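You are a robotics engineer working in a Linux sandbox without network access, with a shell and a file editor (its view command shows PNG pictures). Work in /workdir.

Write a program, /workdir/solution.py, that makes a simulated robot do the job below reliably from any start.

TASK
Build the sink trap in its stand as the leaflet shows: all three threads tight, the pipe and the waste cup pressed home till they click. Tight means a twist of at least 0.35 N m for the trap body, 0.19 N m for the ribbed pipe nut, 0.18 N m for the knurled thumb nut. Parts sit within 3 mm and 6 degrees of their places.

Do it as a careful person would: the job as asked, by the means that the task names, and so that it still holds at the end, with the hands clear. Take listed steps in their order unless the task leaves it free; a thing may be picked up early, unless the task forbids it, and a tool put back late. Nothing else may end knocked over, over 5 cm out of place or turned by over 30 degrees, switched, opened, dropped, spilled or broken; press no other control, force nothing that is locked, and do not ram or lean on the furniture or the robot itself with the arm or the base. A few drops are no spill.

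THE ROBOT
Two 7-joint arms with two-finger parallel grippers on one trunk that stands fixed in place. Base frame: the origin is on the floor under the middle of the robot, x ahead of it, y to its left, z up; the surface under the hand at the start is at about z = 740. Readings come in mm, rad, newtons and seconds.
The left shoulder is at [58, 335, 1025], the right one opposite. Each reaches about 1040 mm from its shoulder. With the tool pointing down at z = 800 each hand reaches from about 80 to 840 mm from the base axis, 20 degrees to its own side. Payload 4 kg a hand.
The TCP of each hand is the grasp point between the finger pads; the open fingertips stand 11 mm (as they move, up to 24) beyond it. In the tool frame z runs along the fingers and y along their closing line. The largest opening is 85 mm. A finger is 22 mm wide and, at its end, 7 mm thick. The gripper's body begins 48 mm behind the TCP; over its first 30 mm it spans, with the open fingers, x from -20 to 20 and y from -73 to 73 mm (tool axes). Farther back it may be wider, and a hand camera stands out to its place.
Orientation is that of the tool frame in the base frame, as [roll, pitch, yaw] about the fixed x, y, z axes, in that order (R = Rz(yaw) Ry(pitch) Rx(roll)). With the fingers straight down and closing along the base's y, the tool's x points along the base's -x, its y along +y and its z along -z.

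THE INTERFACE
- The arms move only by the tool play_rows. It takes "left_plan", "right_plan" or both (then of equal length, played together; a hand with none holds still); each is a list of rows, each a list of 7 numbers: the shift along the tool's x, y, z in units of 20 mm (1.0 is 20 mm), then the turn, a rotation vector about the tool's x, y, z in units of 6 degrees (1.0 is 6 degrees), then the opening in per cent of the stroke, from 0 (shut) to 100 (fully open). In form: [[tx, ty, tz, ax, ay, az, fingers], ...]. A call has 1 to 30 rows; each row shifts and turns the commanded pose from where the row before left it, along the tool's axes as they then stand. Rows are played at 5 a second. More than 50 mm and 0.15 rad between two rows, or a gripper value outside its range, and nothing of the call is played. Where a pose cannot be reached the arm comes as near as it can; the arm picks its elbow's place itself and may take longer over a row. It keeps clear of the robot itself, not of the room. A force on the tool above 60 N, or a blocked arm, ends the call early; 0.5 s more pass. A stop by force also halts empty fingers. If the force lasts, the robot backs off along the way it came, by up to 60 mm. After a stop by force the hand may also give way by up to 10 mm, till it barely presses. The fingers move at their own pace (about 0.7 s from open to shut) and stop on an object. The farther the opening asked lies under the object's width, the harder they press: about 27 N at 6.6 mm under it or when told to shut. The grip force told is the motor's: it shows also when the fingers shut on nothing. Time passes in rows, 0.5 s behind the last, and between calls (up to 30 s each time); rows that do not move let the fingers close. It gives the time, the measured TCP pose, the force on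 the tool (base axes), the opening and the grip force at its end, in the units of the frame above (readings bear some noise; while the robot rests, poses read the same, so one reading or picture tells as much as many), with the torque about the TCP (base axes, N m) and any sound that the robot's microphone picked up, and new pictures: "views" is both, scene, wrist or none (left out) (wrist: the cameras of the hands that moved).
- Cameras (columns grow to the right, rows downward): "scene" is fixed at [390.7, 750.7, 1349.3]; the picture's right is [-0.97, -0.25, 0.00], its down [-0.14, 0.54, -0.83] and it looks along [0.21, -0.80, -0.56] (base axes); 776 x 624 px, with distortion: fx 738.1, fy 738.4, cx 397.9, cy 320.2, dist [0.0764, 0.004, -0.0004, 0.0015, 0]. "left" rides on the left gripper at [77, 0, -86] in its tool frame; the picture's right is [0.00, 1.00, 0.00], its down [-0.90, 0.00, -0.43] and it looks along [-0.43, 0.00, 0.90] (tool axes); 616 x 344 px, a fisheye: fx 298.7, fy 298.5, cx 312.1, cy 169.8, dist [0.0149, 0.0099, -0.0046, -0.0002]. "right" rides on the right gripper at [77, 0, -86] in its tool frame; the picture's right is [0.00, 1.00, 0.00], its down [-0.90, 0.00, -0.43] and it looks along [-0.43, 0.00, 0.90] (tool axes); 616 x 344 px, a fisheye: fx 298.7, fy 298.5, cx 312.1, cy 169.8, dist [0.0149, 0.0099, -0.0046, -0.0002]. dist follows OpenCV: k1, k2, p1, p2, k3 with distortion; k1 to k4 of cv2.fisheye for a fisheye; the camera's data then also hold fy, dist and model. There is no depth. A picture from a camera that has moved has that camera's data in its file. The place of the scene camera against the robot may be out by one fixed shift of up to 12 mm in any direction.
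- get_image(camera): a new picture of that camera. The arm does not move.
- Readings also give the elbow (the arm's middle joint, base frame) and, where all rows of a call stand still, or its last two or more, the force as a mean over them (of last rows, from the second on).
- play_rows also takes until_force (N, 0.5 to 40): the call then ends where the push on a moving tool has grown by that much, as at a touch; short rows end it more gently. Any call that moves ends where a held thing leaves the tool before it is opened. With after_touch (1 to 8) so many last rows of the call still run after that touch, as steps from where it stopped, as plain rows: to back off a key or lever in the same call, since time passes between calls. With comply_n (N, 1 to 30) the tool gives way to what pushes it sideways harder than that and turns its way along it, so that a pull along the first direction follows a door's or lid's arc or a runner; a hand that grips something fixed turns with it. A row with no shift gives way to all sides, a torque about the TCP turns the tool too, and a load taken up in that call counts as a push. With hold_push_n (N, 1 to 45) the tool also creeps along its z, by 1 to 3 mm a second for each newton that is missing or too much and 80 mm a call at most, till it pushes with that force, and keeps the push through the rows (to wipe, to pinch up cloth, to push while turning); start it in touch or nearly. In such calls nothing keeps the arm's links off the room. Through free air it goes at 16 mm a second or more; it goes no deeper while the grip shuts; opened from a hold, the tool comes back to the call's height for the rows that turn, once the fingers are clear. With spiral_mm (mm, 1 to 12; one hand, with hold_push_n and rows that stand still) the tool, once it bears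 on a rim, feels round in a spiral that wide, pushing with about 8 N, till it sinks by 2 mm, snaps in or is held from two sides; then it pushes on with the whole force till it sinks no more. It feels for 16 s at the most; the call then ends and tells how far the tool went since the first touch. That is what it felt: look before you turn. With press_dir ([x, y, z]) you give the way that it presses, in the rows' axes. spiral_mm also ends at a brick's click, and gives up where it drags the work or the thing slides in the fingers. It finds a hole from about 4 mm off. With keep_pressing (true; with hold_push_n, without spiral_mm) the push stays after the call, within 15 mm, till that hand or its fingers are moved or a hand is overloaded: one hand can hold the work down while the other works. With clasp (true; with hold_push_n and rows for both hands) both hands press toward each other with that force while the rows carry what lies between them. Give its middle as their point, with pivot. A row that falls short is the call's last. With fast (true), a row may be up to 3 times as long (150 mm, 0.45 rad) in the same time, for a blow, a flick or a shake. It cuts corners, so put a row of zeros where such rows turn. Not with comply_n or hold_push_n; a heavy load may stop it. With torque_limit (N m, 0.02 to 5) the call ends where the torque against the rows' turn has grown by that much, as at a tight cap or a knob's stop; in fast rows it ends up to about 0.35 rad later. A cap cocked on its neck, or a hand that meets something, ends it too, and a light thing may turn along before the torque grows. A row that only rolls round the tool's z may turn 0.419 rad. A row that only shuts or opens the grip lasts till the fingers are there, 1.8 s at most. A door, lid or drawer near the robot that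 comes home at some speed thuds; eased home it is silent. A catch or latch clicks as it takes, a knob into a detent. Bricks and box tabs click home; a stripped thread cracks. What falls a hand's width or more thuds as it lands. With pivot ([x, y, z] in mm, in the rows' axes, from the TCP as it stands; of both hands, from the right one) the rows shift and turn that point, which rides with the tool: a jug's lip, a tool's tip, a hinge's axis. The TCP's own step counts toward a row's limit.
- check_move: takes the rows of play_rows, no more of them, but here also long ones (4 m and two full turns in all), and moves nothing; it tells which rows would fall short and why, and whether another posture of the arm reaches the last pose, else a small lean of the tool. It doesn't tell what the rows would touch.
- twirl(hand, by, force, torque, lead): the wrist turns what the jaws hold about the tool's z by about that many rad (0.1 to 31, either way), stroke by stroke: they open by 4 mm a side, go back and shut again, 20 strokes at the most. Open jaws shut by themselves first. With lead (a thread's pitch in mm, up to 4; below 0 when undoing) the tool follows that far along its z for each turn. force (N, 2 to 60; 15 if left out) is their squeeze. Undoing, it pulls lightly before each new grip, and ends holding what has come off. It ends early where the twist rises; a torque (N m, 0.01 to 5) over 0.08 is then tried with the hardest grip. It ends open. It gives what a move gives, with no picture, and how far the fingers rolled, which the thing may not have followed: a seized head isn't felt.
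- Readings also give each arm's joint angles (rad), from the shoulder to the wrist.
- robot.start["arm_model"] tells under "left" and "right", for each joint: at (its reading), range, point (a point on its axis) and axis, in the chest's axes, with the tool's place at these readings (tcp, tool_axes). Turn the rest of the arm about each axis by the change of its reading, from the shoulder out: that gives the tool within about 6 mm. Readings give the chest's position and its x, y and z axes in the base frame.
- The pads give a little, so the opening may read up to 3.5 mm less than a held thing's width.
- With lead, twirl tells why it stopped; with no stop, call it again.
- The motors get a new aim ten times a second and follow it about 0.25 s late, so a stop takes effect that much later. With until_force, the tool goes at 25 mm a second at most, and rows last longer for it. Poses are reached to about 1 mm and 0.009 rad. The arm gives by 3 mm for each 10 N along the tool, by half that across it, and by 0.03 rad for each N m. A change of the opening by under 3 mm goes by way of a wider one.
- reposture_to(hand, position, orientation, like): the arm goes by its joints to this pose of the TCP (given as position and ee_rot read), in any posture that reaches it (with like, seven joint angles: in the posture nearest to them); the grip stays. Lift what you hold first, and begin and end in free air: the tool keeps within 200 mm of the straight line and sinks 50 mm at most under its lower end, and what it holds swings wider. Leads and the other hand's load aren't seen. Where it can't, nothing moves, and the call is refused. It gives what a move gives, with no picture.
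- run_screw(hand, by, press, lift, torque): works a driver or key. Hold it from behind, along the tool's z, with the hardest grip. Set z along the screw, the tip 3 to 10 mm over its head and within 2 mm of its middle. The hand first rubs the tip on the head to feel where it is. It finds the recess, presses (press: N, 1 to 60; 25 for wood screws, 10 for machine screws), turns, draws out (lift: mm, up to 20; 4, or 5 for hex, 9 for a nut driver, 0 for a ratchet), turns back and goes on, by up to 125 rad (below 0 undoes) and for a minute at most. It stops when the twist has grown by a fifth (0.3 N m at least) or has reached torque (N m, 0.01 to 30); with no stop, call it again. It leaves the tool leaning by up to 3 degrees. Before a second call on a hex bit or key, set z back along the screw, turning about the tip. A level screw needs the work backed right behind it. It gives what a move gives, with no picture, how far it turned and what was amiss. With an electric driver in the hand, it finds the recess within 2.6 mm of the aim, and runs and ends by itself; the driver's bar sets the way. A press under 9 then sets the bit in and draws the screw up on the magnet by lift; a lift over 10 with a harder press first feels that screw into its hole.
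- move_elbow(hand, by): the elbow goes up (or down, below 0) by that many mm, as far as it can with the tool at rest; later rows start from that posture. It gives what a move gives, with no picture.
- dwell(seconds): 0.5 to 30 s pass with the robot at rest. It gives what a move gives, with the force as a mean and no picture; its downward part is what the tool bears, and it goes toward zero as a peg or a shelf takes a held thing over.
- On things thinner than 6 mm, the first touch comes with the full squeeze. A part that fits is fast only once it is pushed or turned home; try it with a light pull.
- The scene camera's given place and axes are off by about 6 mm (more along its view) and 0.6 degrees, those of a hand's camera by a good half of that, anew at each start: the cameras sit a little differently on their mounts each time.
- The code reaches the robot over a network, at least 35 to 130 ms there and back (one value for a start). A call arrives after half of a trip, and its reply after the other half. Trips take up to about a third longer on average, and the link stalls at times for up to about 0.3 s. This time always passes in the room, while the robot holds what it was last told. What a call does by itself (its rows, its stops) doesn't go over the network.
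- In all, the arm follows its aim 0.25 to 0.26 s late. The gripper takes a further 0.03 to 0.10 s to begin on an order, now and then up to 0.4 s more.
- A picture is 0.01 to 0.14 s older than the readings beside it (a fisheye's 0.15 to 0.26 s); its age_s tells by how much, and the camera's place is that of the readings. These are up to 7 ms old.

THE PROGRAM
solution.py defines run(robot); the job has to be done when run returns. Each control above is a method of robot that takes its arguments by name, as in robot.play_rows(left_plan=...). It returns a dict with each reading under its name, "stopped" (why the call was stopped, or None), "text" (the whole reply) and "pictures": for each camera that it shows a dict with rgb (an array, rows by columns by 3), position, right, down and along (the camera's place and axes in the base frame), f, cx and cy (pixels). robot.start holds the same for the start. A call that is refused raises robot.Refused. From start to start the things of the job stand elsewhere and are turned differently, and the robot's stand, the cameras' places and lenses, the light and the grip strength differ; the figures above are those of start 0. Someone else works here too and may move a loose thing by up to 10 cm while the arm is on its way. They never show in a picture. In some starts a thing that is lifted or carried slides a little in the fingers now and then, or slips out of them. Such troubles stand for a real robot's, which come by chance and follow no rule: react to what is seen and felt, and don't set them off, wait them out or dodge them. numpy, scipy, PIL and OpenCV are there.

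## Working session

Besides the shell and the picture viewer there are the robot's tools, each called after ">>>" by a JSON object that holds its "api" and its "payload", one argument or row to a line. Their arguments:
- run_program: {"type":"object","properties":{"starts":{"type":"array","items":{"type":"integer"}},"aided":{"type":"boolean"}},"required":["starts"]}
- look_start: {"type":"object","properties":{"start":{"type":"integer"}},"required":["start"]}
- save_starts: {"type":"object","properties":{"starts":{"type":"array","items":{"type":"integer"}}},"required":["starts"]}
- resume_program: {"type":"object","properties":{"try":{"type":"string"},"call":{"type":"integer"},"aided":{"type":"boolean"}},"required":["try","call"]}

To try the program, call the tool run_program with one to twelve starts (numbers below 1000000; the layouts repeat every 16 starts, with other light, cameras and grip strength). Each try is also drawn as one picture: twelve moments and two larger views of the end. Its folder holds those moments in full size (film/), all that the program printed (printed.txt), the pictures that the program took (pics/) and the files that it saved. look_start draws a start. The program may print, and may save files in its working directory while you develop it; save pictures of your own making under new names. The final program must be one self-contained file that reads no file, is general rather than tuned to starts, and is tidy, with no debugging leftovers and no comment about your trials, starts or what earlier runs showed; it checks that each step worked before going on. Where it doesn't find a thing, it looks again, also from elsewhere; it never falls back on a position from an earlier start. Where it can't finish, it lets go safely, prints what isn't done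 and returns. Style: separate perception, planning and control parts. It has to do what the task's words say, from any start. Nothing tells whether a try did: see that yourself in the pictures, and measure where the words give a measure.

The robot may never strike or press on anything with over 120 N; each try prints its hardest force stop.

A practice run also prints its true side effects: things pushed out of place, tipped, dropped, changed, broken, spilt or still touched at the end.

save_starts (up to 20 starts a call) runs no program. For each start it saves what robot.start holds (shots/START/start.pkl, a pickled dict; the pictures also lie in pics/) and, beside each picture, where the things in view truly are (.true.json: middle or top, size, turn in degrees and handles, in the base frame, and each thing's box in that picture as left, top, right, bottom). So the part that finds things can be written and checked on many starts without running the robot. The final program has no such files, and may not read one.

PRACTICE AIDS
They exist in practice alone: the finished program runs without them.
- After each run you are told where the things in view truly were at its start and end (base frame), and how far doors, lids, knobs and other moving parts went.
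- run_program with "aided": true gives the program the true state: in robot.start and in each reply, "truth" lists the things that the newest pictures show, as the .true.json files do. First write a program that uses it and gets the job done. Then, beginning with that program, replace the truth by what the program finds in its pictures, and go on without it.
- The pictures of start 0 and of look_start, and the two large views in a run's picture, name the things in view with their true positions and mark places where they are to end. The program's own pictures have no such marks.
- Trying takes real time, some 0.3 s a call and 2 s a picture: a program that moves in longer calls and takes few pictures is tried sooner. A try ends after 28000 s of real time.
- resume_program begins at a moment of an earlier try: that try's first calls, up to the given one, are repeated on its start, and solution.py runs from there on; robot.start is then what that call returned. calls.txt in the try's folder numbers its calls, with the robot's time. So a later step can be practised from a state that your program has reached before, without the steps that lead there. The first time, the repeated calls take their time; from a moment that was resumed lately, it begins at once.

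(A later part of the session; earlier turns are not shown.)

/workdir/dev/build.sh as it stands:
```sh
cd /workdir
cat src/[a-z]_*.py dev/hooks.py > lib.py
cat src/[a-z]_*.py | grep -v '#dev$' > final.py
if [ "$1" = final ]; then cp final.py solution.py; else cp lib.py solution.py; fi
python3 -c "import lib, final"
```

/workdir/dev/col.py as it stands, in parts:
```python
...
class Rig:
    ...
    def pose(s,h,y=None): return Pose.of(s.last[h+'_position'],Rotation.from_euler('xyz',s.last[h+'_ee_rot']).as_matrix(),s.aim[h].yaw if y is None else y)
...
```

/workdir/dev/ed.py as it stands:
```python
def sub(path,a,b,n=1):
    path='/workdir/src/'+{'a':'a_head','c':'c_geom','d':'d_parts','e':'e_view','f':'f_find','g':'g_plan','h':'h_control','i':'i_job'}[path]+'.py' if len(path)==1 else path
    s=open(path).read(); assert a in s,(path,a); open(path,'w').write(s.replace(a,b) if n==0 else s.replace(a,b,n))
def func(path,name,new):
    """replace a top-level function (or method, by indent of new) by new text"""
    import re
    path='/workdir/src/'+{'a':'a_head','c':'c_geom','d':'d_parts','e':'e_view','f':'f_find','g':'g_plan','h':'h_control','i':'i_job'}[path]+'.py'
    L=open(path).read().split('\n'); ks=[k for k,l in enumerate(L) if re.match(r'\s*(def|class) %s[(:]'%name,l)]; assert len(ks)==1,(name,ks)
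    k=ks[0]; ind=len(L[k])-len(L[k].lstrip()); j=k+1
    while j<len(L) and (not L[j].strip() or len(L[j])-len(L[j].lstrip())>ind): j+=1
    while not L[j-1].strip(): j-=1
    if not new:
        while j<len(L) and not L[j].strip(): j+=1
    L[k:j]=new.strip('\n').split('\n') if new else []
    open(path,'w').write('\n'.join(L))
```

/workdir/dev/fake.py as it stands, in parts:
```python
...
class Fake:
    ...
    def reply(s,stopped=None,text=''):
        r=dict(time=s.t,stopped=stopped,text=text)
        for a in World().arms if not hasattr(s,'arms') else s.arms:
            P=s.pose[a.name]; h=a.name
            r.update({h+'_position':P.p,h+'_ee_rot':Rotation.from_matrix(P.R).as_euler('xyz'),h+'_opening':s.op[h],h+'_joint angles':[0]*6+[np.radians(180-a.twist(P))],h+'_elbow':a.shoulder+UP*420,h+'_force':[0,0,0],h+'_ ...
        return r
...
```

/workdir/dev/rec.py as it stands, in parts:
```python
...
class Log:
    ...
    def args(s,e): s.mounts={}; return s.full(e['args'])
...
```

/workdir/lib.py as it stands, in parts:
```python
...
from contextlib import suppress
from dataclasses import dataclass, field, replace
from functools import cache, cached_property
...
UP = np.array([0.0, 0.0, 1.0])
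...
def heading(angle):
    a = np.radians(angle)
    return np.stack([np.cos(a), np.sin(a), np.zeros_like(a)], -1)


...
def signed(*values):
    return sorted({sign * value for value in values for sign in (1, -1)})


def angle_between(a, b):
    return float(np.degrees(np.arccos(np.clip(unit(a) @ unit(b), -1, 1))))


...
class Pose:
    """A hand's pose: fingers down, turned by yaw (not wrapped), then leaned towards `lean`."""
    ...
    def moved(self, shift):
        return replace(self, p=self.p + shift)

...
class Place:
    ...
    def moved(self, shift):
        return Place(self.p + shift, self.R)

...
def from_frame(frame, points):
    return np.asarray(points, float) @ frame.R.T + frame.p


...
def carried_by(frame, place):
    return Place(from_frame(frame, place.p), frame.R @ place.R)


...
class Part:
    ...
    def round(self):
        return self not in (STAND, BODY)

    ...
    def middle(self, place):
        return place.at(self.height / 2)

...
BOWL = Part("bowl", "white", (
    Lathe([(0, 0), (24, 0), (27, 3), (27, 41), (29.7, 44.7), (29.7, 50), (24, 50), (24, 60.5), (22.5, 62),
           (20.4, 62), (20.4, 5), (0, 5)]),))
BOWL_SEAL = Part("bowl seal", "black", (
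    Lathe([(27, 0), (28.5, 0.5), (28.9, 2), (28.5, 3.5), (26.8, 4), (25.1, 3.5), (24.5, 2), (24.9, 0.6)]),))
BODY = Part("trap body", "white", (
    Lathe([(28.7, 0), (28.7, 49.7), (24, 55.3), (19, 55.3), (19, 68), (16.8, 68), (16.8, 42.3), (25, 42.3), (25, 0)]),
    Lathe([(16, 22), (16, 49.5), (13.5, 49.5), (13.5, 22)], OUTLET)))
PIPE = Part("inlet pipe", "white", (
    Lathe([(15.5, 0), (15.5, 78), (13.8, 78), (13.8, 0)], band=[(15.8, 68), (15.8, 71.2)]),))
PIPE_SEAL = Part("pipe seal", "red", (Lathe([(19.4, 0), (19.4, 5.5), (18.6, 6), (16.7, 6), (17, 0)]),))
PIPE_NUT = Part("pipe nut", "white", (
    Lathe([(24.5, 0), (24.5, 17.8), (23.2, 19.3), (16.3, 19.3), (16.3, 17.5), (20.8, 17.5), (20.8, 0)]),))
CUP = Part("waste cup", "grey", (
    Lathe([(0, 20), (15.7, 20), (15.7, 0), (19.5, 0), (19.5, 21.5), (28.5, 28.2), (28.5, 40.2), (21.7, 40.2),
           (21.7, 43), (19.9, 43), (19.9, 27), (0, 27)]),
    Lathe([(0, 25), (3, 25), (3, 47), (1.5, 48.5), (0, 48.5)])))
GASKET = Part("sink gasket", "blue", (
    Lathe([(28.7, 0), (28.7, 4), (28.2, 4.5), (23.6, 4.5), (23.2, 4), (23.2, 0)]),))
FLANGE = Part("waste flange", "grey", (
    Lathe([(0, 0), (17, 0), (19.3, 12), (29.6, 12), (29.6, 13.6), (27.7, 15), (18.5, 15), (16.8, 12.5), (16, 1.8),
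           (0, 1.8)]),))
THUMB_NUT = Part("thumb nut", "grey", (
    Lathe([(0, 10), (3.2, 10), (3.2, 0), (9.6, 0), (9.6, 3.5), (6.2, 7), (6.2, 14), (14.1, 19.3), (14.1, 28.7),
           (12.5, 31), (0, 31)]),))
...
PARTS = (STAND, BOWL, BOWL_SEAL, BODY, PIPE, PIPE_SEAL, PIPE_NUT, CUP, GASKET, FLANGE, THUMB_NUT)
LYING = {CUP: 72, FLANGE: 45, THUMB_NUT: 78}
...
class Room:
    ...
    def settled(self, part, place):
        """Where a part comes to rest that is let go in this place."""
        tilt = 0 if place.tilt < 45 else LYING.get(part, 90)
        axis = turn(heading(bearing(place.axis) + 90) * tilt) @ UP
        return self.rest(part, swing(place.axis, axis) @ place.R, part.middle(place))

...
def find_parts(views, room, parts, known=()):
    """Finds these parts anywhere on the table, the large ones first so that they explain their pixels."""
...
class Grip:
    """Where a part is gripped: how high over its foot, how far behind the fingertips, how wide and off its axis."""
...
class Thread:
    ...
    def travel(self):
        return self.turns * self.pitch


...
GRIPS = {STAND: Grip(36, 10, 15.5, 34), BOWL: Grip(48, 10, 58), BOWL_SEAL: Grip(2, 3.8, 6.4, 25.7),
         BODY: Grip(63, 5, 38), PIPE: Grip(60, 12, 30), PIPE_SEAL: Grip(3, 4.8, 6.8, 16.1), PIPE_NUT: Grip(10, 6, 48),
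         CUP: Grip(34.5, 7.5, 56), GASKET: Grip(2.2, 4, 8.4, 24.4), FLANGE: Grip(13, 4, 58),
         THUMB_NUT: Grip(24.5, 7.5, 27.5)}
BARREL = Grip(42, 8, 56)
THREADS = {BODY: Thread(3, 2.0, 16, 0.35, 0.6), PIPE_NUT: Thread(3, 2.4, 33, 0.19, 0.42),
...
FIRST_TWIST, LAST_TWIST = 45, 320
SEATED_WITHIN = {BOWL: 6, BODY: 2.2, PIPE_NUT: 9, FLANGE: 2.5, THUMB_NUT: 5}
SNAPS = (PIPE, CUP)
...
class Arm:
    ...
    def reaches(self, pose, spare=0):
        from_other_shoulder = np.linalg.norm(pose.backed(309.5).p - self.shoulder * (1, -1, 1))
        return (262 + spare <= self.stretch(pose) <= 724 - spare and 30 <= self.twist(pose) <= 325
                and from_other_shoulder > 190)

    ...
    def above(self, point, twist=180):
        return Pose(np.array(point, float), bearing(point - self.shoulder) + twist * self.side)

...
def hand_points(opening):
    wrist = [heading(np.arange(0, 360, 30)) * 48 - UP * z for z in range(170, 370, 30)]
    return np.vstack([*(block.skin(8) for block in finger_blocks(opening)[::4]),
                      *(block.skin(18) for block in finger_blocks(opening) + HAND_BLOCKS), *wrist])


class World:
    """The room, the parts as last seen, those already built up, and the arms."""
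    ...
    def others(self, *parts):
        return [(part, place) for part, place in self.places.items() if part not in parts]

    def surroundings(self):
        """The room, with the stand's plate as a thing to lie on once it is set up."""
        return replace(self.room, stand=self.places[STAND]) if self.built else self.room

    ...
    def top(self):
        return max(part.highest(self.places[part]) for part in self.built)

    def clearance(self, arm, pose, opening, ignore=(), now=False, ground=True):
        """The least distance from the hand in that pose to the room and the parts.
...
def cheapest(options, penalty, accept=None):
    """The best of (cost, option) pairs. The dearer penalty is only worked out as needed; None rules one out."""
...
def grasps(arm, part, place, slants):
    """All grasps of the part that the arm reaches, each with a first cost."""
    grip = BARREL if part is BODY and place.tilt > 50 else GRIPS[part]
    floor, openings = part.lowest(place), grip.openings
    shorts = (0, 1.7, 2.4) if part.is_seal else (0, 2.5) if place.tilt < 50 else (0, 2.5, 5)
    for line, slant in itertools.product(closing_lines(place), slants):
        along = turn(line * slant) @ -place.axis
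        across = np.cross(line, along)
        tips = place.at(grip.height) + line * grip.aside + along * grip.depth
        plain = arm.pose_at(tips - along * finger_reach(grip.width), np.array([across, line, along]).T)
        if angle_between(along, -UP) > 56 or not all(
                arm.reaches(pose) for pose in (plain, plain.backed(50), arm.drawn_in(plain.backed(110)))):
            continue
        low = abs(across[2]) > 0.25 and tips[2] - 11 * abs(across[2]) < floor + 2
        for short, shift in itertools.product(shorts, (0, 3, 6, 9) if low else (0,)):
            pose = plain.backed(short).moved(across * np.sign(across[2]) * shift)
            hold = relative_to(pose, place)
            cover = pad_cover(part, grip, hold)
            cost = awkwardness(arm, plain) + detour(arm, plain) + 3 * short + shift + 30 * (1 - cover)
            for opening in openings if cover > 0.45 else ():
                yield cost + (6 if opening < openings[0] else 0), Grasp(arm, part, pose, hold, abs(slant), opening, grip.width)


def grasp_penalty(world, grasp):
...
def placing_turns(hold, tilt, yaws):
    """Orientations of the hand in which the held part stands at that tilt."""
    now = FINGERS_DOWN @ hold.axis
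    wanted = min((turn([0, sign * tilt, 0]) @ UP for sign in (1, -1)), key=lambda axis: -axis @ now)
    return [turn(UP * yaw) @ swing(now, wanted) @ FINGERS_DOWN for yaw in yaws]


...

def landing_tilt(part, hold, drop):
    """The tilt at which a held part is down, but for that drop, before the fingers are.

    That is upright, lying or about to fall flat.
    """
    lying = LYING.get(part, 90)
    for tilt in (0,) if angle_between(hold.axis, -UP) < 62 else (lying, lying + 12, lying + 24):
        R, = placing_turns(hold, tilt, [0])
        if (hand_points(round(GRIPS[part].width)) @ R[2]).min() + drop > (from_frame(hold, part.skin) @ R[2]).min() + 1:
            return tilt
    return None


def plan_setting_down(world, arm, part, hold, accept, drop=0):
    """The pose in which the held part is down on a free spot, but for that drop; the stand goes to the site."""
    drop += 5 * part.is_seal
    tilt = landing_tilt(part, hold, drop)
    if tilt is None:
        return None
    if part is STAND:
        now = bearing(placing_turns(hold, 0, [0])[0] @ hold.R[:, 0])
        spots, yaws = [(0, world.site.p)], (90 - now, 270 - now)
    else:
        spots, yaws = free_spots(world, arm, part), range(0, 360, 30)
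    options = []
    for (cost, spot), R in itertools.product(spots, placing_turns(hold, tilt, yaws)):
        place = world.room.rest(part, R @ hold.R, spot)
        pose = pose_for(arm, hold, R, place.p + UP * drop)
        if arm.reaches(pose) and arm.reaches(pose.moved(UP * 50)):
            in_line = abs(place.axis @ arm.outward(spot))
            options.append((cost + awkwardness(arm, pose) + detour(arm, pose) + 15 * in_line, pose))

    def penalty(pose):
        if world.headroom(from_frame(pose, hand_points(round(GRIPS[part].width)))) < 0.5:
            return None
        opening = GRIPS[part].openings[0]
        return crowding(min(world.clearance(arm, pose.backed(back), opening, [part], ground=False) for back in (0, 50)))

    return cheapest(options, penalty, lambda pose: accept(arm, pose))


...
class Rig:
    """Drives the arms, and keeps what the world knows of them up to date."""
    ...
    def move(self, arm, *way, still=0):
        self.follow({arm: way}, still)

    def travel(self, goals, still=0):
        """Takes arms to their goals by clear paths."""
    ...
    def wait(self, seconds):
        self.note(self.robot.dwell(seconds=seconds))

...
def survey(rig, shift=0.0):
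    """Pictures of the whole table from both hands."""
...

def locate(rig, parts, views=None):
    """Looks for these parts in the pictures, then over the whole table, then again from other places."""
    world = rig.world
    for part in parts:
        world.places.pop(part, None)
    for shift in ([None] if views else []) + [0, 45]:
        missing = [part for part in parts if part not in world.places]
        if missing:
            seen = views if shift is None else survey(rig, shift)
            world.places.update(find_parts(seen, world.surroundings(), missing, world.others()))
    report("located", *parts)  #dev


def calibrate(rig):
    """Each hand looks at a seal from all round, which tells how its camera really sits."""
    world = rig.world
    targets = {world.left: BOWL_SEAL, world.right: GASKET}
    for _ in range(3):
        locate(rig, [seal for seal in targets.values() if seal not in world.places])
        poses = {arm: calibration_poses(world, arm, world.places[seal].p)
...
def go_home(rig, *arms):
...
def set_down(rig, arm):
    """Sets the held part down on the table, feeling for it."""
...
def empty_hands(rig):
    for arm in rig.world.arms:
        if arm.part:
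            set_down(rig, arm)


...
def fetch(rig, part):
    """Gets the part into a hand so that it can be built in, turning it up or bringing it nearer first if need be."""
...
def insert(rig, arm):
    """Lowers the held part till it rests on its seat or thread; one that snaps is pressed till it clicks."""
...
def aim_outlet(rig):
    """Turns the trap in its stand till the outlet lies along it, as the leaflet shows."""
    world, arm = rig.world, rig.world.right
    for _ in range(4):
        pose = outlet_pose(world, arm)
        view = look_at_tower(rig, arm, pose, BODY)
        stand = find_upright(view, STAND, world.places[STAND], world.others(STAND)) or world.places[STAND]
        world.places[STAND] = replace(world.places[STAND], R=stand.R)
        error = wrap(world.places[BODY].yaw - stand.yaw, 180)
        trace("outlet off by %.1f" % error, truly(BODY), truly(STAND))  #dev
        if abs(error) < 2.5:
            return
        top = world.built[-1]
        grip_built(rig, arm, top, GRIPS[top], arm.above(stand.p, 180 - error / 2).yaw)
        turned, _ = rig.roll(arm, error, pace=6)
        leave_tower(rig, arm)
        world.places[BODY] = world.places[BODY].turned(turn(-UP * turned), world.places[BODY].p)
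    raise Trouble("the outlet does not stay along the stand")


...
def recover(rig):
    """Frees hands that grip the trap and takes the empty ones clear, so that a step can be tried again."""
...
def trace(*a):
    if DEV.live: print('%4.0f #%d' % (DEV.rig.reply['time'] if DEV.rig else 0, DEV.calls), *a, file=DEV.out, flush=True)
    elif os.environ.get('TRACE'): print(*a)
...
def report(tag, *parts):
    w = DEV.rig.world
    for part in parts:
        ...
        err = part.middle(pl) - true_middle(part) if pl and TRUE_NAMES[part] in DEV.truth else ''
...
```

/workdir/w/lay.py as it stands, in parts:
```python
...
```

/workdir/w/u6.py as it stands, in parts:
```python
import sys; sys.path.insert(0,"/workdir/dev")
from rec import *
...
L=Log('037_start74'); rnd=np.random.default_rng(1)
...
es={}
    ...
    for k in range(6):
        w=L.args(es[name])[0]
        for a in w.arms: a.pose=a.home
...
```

```bash
cd /workdir && cat > w/u7.py <<'E'
import sys; sys.path.insert(0,"/workdir/dev")
from ed import *
sub('g','''FLANGE: Grip(13, 4, 58),''','''FLANGE: Grip(13, 6, 58),''')
sub('g','''BARREL = Grip(42, 8, 56)''','''BARREL, CONE = Grip(42, 8, 56), Grip(4, 6, 36)''')
sub('g','''FLANGE: 2.5, THUMB''','''FLANGE: 2.5, THUMB''')
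sub('g','''    grip = BARREL if part is BODY and place.tilt > 50 else GRIPS[part]
''','''    grip = {BODY: BARREL, FLANGE: CONE}.get(part, GRIPS[part]) if place.tilt > 60 else GRIPS[part]
''')
func('g','landing_tilt','''
def landing_tilt(part, hold, drop):
    """The tilt at which a held part is down, but for that drop, before the fingers are.

    That is upright, lying or about to fall flat.
    """
    slant = angle_between(hold.axis, -UP)
    for tilt in (0,) if slant < 62 else range(LYING.get(part, 90), 104, 12):
        R, = placing_turns(hold, tilt, [0])
        fingers, lowest = (hand_points(round(GRIPS[part].width)) @ R[2]).min(), (from_frame(hold, part.skin) @ R[2]).min()
        if slant - tilt < 62 and fingers + drop > lowest + 1:
            return tilt
    return None


def can_be_stood_up(world, part, place):
    """Whether a hand could take a part that lies there from near enough to its top."""
    later = copy(world)
    later.places = {**world.places, part: place}
    return any(grasp_penalty(later, grasp) is not None
               for arm in world.arms for _, grasp in grasps(arm, part, place, signed(38, 45)))
''')
sub('a','from dataclasses','from copy import copy\nfrom dataclasses')
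sub('g','''    return cheapest(options, penalty, lambda pose: accept(arm, pose))
''','''    def leads_on(pose):
        return tilt == 0 or can_be_stood_up(world, part, world.room.settled(part, carried_by(pose, hold)))

    return cheapest(options, penalty, lambda pose: leads_on(pose) and accept(arm, pose))
''')
sub('i','for _ in range(4):\n        try:\n            trace("==", aim)','for _ in range(7):\n        try:\n            trace("==", aim)')
sub('../w/u6.py'.replace('../','/workdir/'),"w=L.args(es[name])[0]","w=L.args(es.get(name,es['waste flange']))[0]")
E
python3 w/u7.py; sh dev/build.sh; export OMP_NUM_THREADS=1; (python3 w/u6.py bowl "trap body" "inlet pipe" "thumb nut" > w/o1 2>&1 &) ; python3 w/u6.py "waste flange" "pipe nut" "waste cup" > w/o2 2>&1; sleep 30; cat w/o1 w/o2; for s in 64 66 67 70 72 73 76 78 79; do grep -h "gripped waste flange\|lifted waste flange\|inserted waste flange\|in hand waste fl" runs/037_start$s/trace.txt | cut -c1-150; done
```

```text
bowl 180 (539,297) 135>90 38>0 D | (472,190) 135>90 38>0 D | (517,-241) 135>90 38>0 D | (425,-156) 142>90 38>0 D | (540,-253) 135>90 38>0 D | (364,18) 142>102 38>0 D 55s
bowl 90 (373,93) 45>0 D | (569,-158) 38>0 D | (420,-276) 52>0 D | (451,-325) 90>90 38>0 D | (616,221) 38>0 D | (359,114) 52>0 D 13s
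waste flange 180 (539,297) 142>93 D | (701,-124) 142>93 D | (360,167) 142>81 D | (472,190) 142>81 D | (517,-241) 142>93 D | (425,-156) 142>93 D 16s
waste flange 45 (705,148) D | (452,-223) D | (540,-253) D | (364,18) D | (373,93) D | (569,-158) D 4s
pipe nut 180 (404,210) 142>90 38>0 D | (420,-276) 142>102 38>0 D | (668,248) 142>90 38>0 D | (451,-325) 142>90 45>0 D | (616,221) 142>90 38>0 D | (429,91) 142>90 38>0 D 29s
pipe nut 90 (681,-51) 38>0 D | (359,114) 45>0 D | (655,254) 45>0 D | (440,177) 38>0 D | (657,-288) 90>90 38>0 D | (410,-82) 38>0 D 12s
waste cup 180 (352,-156) 142>84 45>0 D | (389,87) 142>96 20>0 D | (718,-169) 142>96 20>0 D | (377,-159) 142>96 20>0 D | (567,224) 142>96 20>0 D | (390,-195) 142>96 20>0 D 15s
waste cup 72 (466,-123) 45>0 D | (709,181) 45>0 D | (530,-189) 45>0 D | (537,188) 45>0 D | (707,-64) 45>0 D | (419,-70) 45>0 D 7s
 957 #539   gripped waste flange 58.0 30.0 [0.6 0.  0.3] [-0.1 -0.3 -0.2]
 958 #540   > lifted waste flange L([ 448.7 -363.7  776.2] t0.2 y-0) err [-0.2  0.3 -0.3] T(449 -364 z776-792 t1 y76)
 961 #542   in hand waste flange [ 0.1 -0.1 -0.4] [0.1 1.3 0. ] edges 0.46 -> 0.46
 968 #546   inserted waste flange gap 0.8 [-0.2  0.5  0.6] []
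 792 #434   gripped waste flange 58.4 35.4 [ 0.  -0.7 -0.6] [-0.7  0.   0.8]
 793 #435   > lifted waste flange L([ 788.3 -328.3  780.4] t0.3 y-0) err [ 0.4 -0.3 -0.1] T(788 -328 z780-796 t0 y7)
 797 #437   in hand waste flange [ 0.5 -0.5 -0.3] [ 0.3  2.2 -0. ] edges 0.49 -> 0.49
 807 #443   inserted waste flange gap 1.7 [0.5 0.7 0.8] []
 827 #440   gripped waste flange 57.9 27.8 [0.1 0.6 0.4] [0.4 0.1 2.2]
 828 #441   > lifted waste flange L([523.8 -87.3 781.8] t2.9 y0) err [ 1.4  0.5 -0.7] T(522 -88 z782-798 t0 y153)
 831 #443   in hand waste flange [-0.7  0.3 -0.1] [ 0.  -2.4 -0. ] edges 0.67 -> 0.67
 840 #450   inserted waste flange gap 0.8 [-0.2  0.1  0.6] []
 823 #447   gripped waste flange 58.7 31.0 [-0.  -0.2  0.2] [-0.3  1.   0.6]
 824 #448   > lifted waste flange L([ 415.2 -156.5  775.4] t0.2 y-0) err [ 1.3  0.5 -0.1] T(414 -157 z775-791 t0 y-102)
 827 #450   in hand waste flange [ 0.2 -0.2 -0.8] [ 0.1  1.3 -0. ] edges 0.61 -> 0.61
 837 #457   inserted waste flange gap 0.8 [-0.1  0.3  0.1] []
 825 #460   gripped waste flange 58.1 35.2 [0.2 0.1 0.9] [ 0.6 -0.6  0.4]
 826 #461   > lifted waste flange L([ 564.2 -353.5  782.8] t0.2 y0) err [-0.8  0.5  0.3] T(565 -354 z783-798 t0 y-167)
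 829 #463   in hand waste flange [ 0.3 -0.3 -0.3] [0.2 2.1 0. ] edges 0.59 -> 0.59
 839 #470   inserted waste flange gap 0.9 [0.3 0.  0.1] []
 854 #468   gripped waste flange 58.8 30.6 [-0.1 -0.   0.6] [ 0.7  0.  -0.3]
 855 #469   > lifted waste flange L([ 612.9 -179.1  781.9] t0.1 y145) err [ 0.9 -0.1 -0.6] T(612 -179 z782-797 t0 y-116)
 858 #471   in hand waste flange [ 0.6  0.7 -0.3] [-0.3  2.4 -0. ] edges 0.49 -> 0.49
 867 #476   inserted waste flange gap 0.3 [-0.6  0.1  0.3] []
 842 #468   gripped waste flange 58.1 24.7 [0.2 0.1 0. ] [-0.5  0.5 -0.4]
 842 #469   > lifted waste flange L([ 432.6 -108.5  775.4] t0.4 y165) err [-0.3 -0.6 -0.1] T(433 -108 z775-791 t1 y104)
 845 #471   in hand waste flange [ 0.4 -0.3 -0.3] [0.2 1.5 0. ] edges 0.50 -> 0.50
 853 #475   inserted waste flange gap 0.6 [0.  1.  0.9] ['heard: pop']
 765 #399   gripped waste flange 58.2 26.3 [ 0.4 -0.4  0.4] [ 0.2 -0.2  0.1]
 766 #400   > lifted waste flange L([ 755.4 -259.8  782.6] t0.4 y0) err [0.4 0.2 0.1] T(755 -260 z782-798 t1 y-99)
 770 #402   in hand waste flange [ 0.1 -0.1 -0.8] [ 0.1  1.2 -0. ] edges 0.56 -> 0.56
 780 #409   inserted waste flange gap 1.4 [-0.1  0.   1. ] []
 784 #450   gripped waste flange 58.3 21.2 [0.1 0.  0.2] [-0.3 -0.2 -0.4]
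 785 #451   > lifted waste flange L([ 485.  -235.5  781. ] t3.5 y-0) err [-1.4  0.4 34.5] T(486 -236 z747-762 t0 y115)
 831 #481   gripped waste flange 57.6 21.9 [-0.1 -0.1 -0.1] [ 0.2 -0.4  0.4]
 832 #482   > lifted waste flange L([ 485.8 -237.6  781.5] t3.0 y-0) err [ 2.4 -4.5 35. ] T(483 -233 z747-762 t0 y115)
 876 #511   gripped waste flange 58.0 21.4 [-0.1 -0.3  0.2] [ 0.   0.4 -0.6]
 876 #512   > lifted waste flange L([ 483.9 -234.6  782.5] t3.6 y-0) err [-0.6 -0.5 -0. ] T(484 -234 z782-797 t0 y115)
 880 #514   in hand waste flange [-0.4  0.3  0.2] [ 0.  -1.1  0. ] edges 0.53 -> 0.53
 890 #521   inserted waste flange gap 0.6 [-0.9 -0.2 -0.1] []
```

```bash
cd /workdir && cat w/o1; cat > w/u8.py <<'E'
import sys; sys.path.insert(0,"/workdir/dev")
from ed import *
sub('g','''FLANGE: 2.5, THUMB''','''FLANGE: 7, THUMB''')
func('i','locate','''
def locate(rig, parts, views=None):
    """Looks for these parts in the pictures, then over the whole table, then again from other places.

    One that is still missing may lie where another is thought to be, so then all loose parts are sorted out anew.
    """
    world = rig.world
    for part in parts:
        world.places.pop(part, None)
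    for shift in ([None] if views else []) + [0, 45]:
        missing = [part for part in parts if part not in world.places]
        if missing:
            seen = views if shift is None else survey(rig, shift)
            world.places.update(find_parts(seen, world.surroundings(), missing, world.others()))
    if any(part not in world.places for part in parts):
        loose = [part for part in PARTS if part not in world.built]
        world.places.update(find_parts(seen, world.surroundings(), loose, world.others(*loose)))
    report("located", *parts)  #dev
''')
E
python3 w/u8.py; sh dev/build.sh; cat > dev/x_drop.py <<'E'

def drop(rig, part, rnd):
    w = rig.world; arm = fetch(rig, part); p0 = arm.pose.p
    for _ in range(50):
        spot = w.site.p + (p0 - w.site.p) * rnd.uniform(0.35, 1.0) + rnd.normal(size=3) * 30; spot[2] = rnd.uniform(880, 980)
        goal = Pose(spot, arm.above(spot).yaw, tuple(heading(rnd.uniform(0, 360))[:2] * rnd.choice([10, 35, 50])))
        if arm.reaches(goal, 25) and w.clearance(arm, goal, 85, now=True) > 25 and min(np.linalg.norm((o.middle(q) - spot)[:2]) - o.span for o, q in w.others()) > 35: break
    else: goal = arm.pose.moved(UP * 100)
    rig.travel({arm: goal}); arm.part = None; trace('DROP', part.name, goal)
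    rig.fingers(arm, 85); rig.wait(2); go_home(rig, arm)
def regain(rig, part):
    w = rig.world; arm = next((a for a in w.arms if a.part is part), None) or fetch(rig, part)
    rig.move(arm, arm.pose, still=2); rig.wait(1); report('REGAINED', part); set_down(rig, arm)
    print('ok', part.name, end='; ')
def _run(robot):
    rig = Rig(robot, World()); rnd = np.random.default_rng(int(abs(robot.start['left_position'][0]) * 10))
    attempt(rig, 'stock', take_stock, ()); attempt(rig, 'stand', set_up_stand, ())
    parts = [BOWL, BODY, PIPE, PIPE_NUT, CUP, FLANGE, THUMB_NUT, [BOWL_SEAL, PIPE_SEAL, GASKET][rnd.integers(3)]]
    for k in rnd.permutation(8):
        if rig.reply['time'] > 1150: break
        empty_hands(rig)
        if attempt(rig, 'drop ' + parts[k].name, drop, (parts[k], rnd)):
            if not attempt(rig, 'regain ' + parts[k].name, regain, (parts[k],)): print('LOST', parts[k].name)
def attempt(rig, aim, step, arguments):
    for _ in range(3):
        try:
            trace("==", aim); step(rig, *arguments); return True
        except (Trouble, rig.robot.Refused) as trouble:
            print(f"{aim}: {trouble}.")
            recover(rig)
            if 'nowhere' in str(trouble): return False
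    return False
E
cat lib.py dev/x_drop.py > solution.py; cat dev/fake.py | head -50
```

```text
bowl 180 (539,297) 135>90 38>0 D | (472,190) 135>90 38>0 D | (517,-241) 135>90 38>0 D | (425,-156) 142>90 38>0 D | (540,-253) 135>90 38>0 D | (364,18) 142>102 38>0 D 55s
bowl 90 (373,93) 45>0 D | (569,-158) 38>0 D | (420,-276) 52>0 D | (451,-325) 90>90 38>0 D | (616,221) 38>0 D | (359,114) 52>0 D 13s
trap body 180 (655,254) 142>90 38>0 D | (467,126) 142>90 38>0 D | (496,-326) 142>90 52>0 D | (389,87) 142>90 38>0 D | (583,204) 142>90 38>0 D | (445,-281) 142>89 52>0 D 63s
"""kinematic dry run: planner + job logic with true places"""
import sys,time,pickle,glob,json; sys.path[:0]=['/workdir','/workdir/dev','/workdir/w']
import lib; from lib import *
from lay import layout
def true_places(s):
    T=layout(s); B=np.array(T['pipe seal']['centre'][:2])-[90,-150]
    if 'green drying board' in T: B=np.array(T['green drying board']['centre'][:2])
    room=Room(B,Place(np.array([B[0]+185,B[1],740.]),turn([0,-60,0]))); P={}
    for part,n in TRUE_NAMES.items():
        if n not in T: print('not in truth',n); t=dict(centre=[500,-450,760],yaw=0,tilt=0)
        else: t=T[n]
        c=np.array(t['centre'],float)
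        if part is BODY: c=c-heading(t['yaw'])*10.5
        R=turn(UP*t['yaw'])@turn([0,t['tilt'],0])
        if 2<t['tilt']<30: R=turn([0,-t['tilt'],0])@turn(UP*t['yaw'])
        P[part]=room.rest(part,R,c)
    return room,P
class Fake:
    class Refused(Exception): pass
    def __init__(s,n):
        s.t=0; s.pose={a.name:a.home for a in World().arms}; s.op={'left':85,'right':85}; s.start=s.reply(); s.turned={}
    def reply(s,stopped=None,text=''):
        r=dict(time=s.t,stopped=stopped,text=text)
        for a in World().arms if not hasattr(s,'arms') else s.arms:
            P=s.pose[a.name]; h=a.name
            r.update({h+'_position':P.p,h+'_ee_rot':Rotation.from_matrix(P.R).as_euler('xyz'),h+'_opening':s.op[h],h+'_joint angles':[0]*6+[np.radians(180-a.twist(P))],h+'_elbow':a.shoulder+UP*420,h+'_force':[0,0,0],h+'_moment':[0,0,0],h+'_finger_force':0})
        return r
    def play_rows(s,**k):
        w=DEV.rig.world; s.arms=w.arms; text=''; stopped=None
        for a in w.arms:
            rows=k.get(a.name+'_plan')
            if not rows: continue
            n=len(rows); assert n<=30
            for r in rows:
                P=s.pose[a.name]; r=np.array(r); ang=np.linalg.norm(r[3:6])*6
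                assert np.linalg.norm(r[:3])<=2.5 and (ang<8.59 or np.linalg.norm(r[3:5])<1e-6 and ang<24),r
                Q=Pose.of(P.p+P.R@r[:3]*20,P.R@turn(r[3:6]*6),P.yaw)
                if k.get('until_force') and a.part and a.part in GOES_ON and GOES_ON[a.part] in w.built and np.linalg.norm((w.seat(a.part).p-carried_by(Q,a.hold).p)[:2])<8:
                    if carried_by(Q,a.hold).p[2]<w.seat(a.part).p[2]+(THREADS[a.part].travel if a.part in THREADS else 0)-1: stopped='asked'; text='heard: snap'; break
                s.pose[a.name]=Q
                if not 250<a.stretch(Q)<738 or not 5<a.twist(Q)<355: print('   OUT OF REACH',a.name,Q,a.stretch(Q),a.twist(Q))
                if not k.get('until_force') and np.linalg.norm(r[:3])>.6:
                    g=w.clearance(a,Q,s.op[a.name],now=True)
                    if g<0: print('   HIT',a.name,Q,round(g,1),a.part and a.part.name,[f.name for f in traceback.extract_stack()[-7:-3]])
            op=rows[-1][6]*.85
            if op==0 and s.op[a.name]>0 and not a.part and n==1 and not np.any(np.abs(rows[0][:6])>1e-6) and 'fingers' in [x.name for x in traceback.extract_stack()]:
                f=sys._getframe()
                while not any(x in f.f_locals for x in('grasp','grip')) and f.f_code.co_name!='hold_tower': f=f.f_back
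                L=f.f_locals; op=(L.get('grasp') or L.get('grip') or GRIPS[L['part']]).width
            s.op[a.name]=op or s.op[a.name]
```

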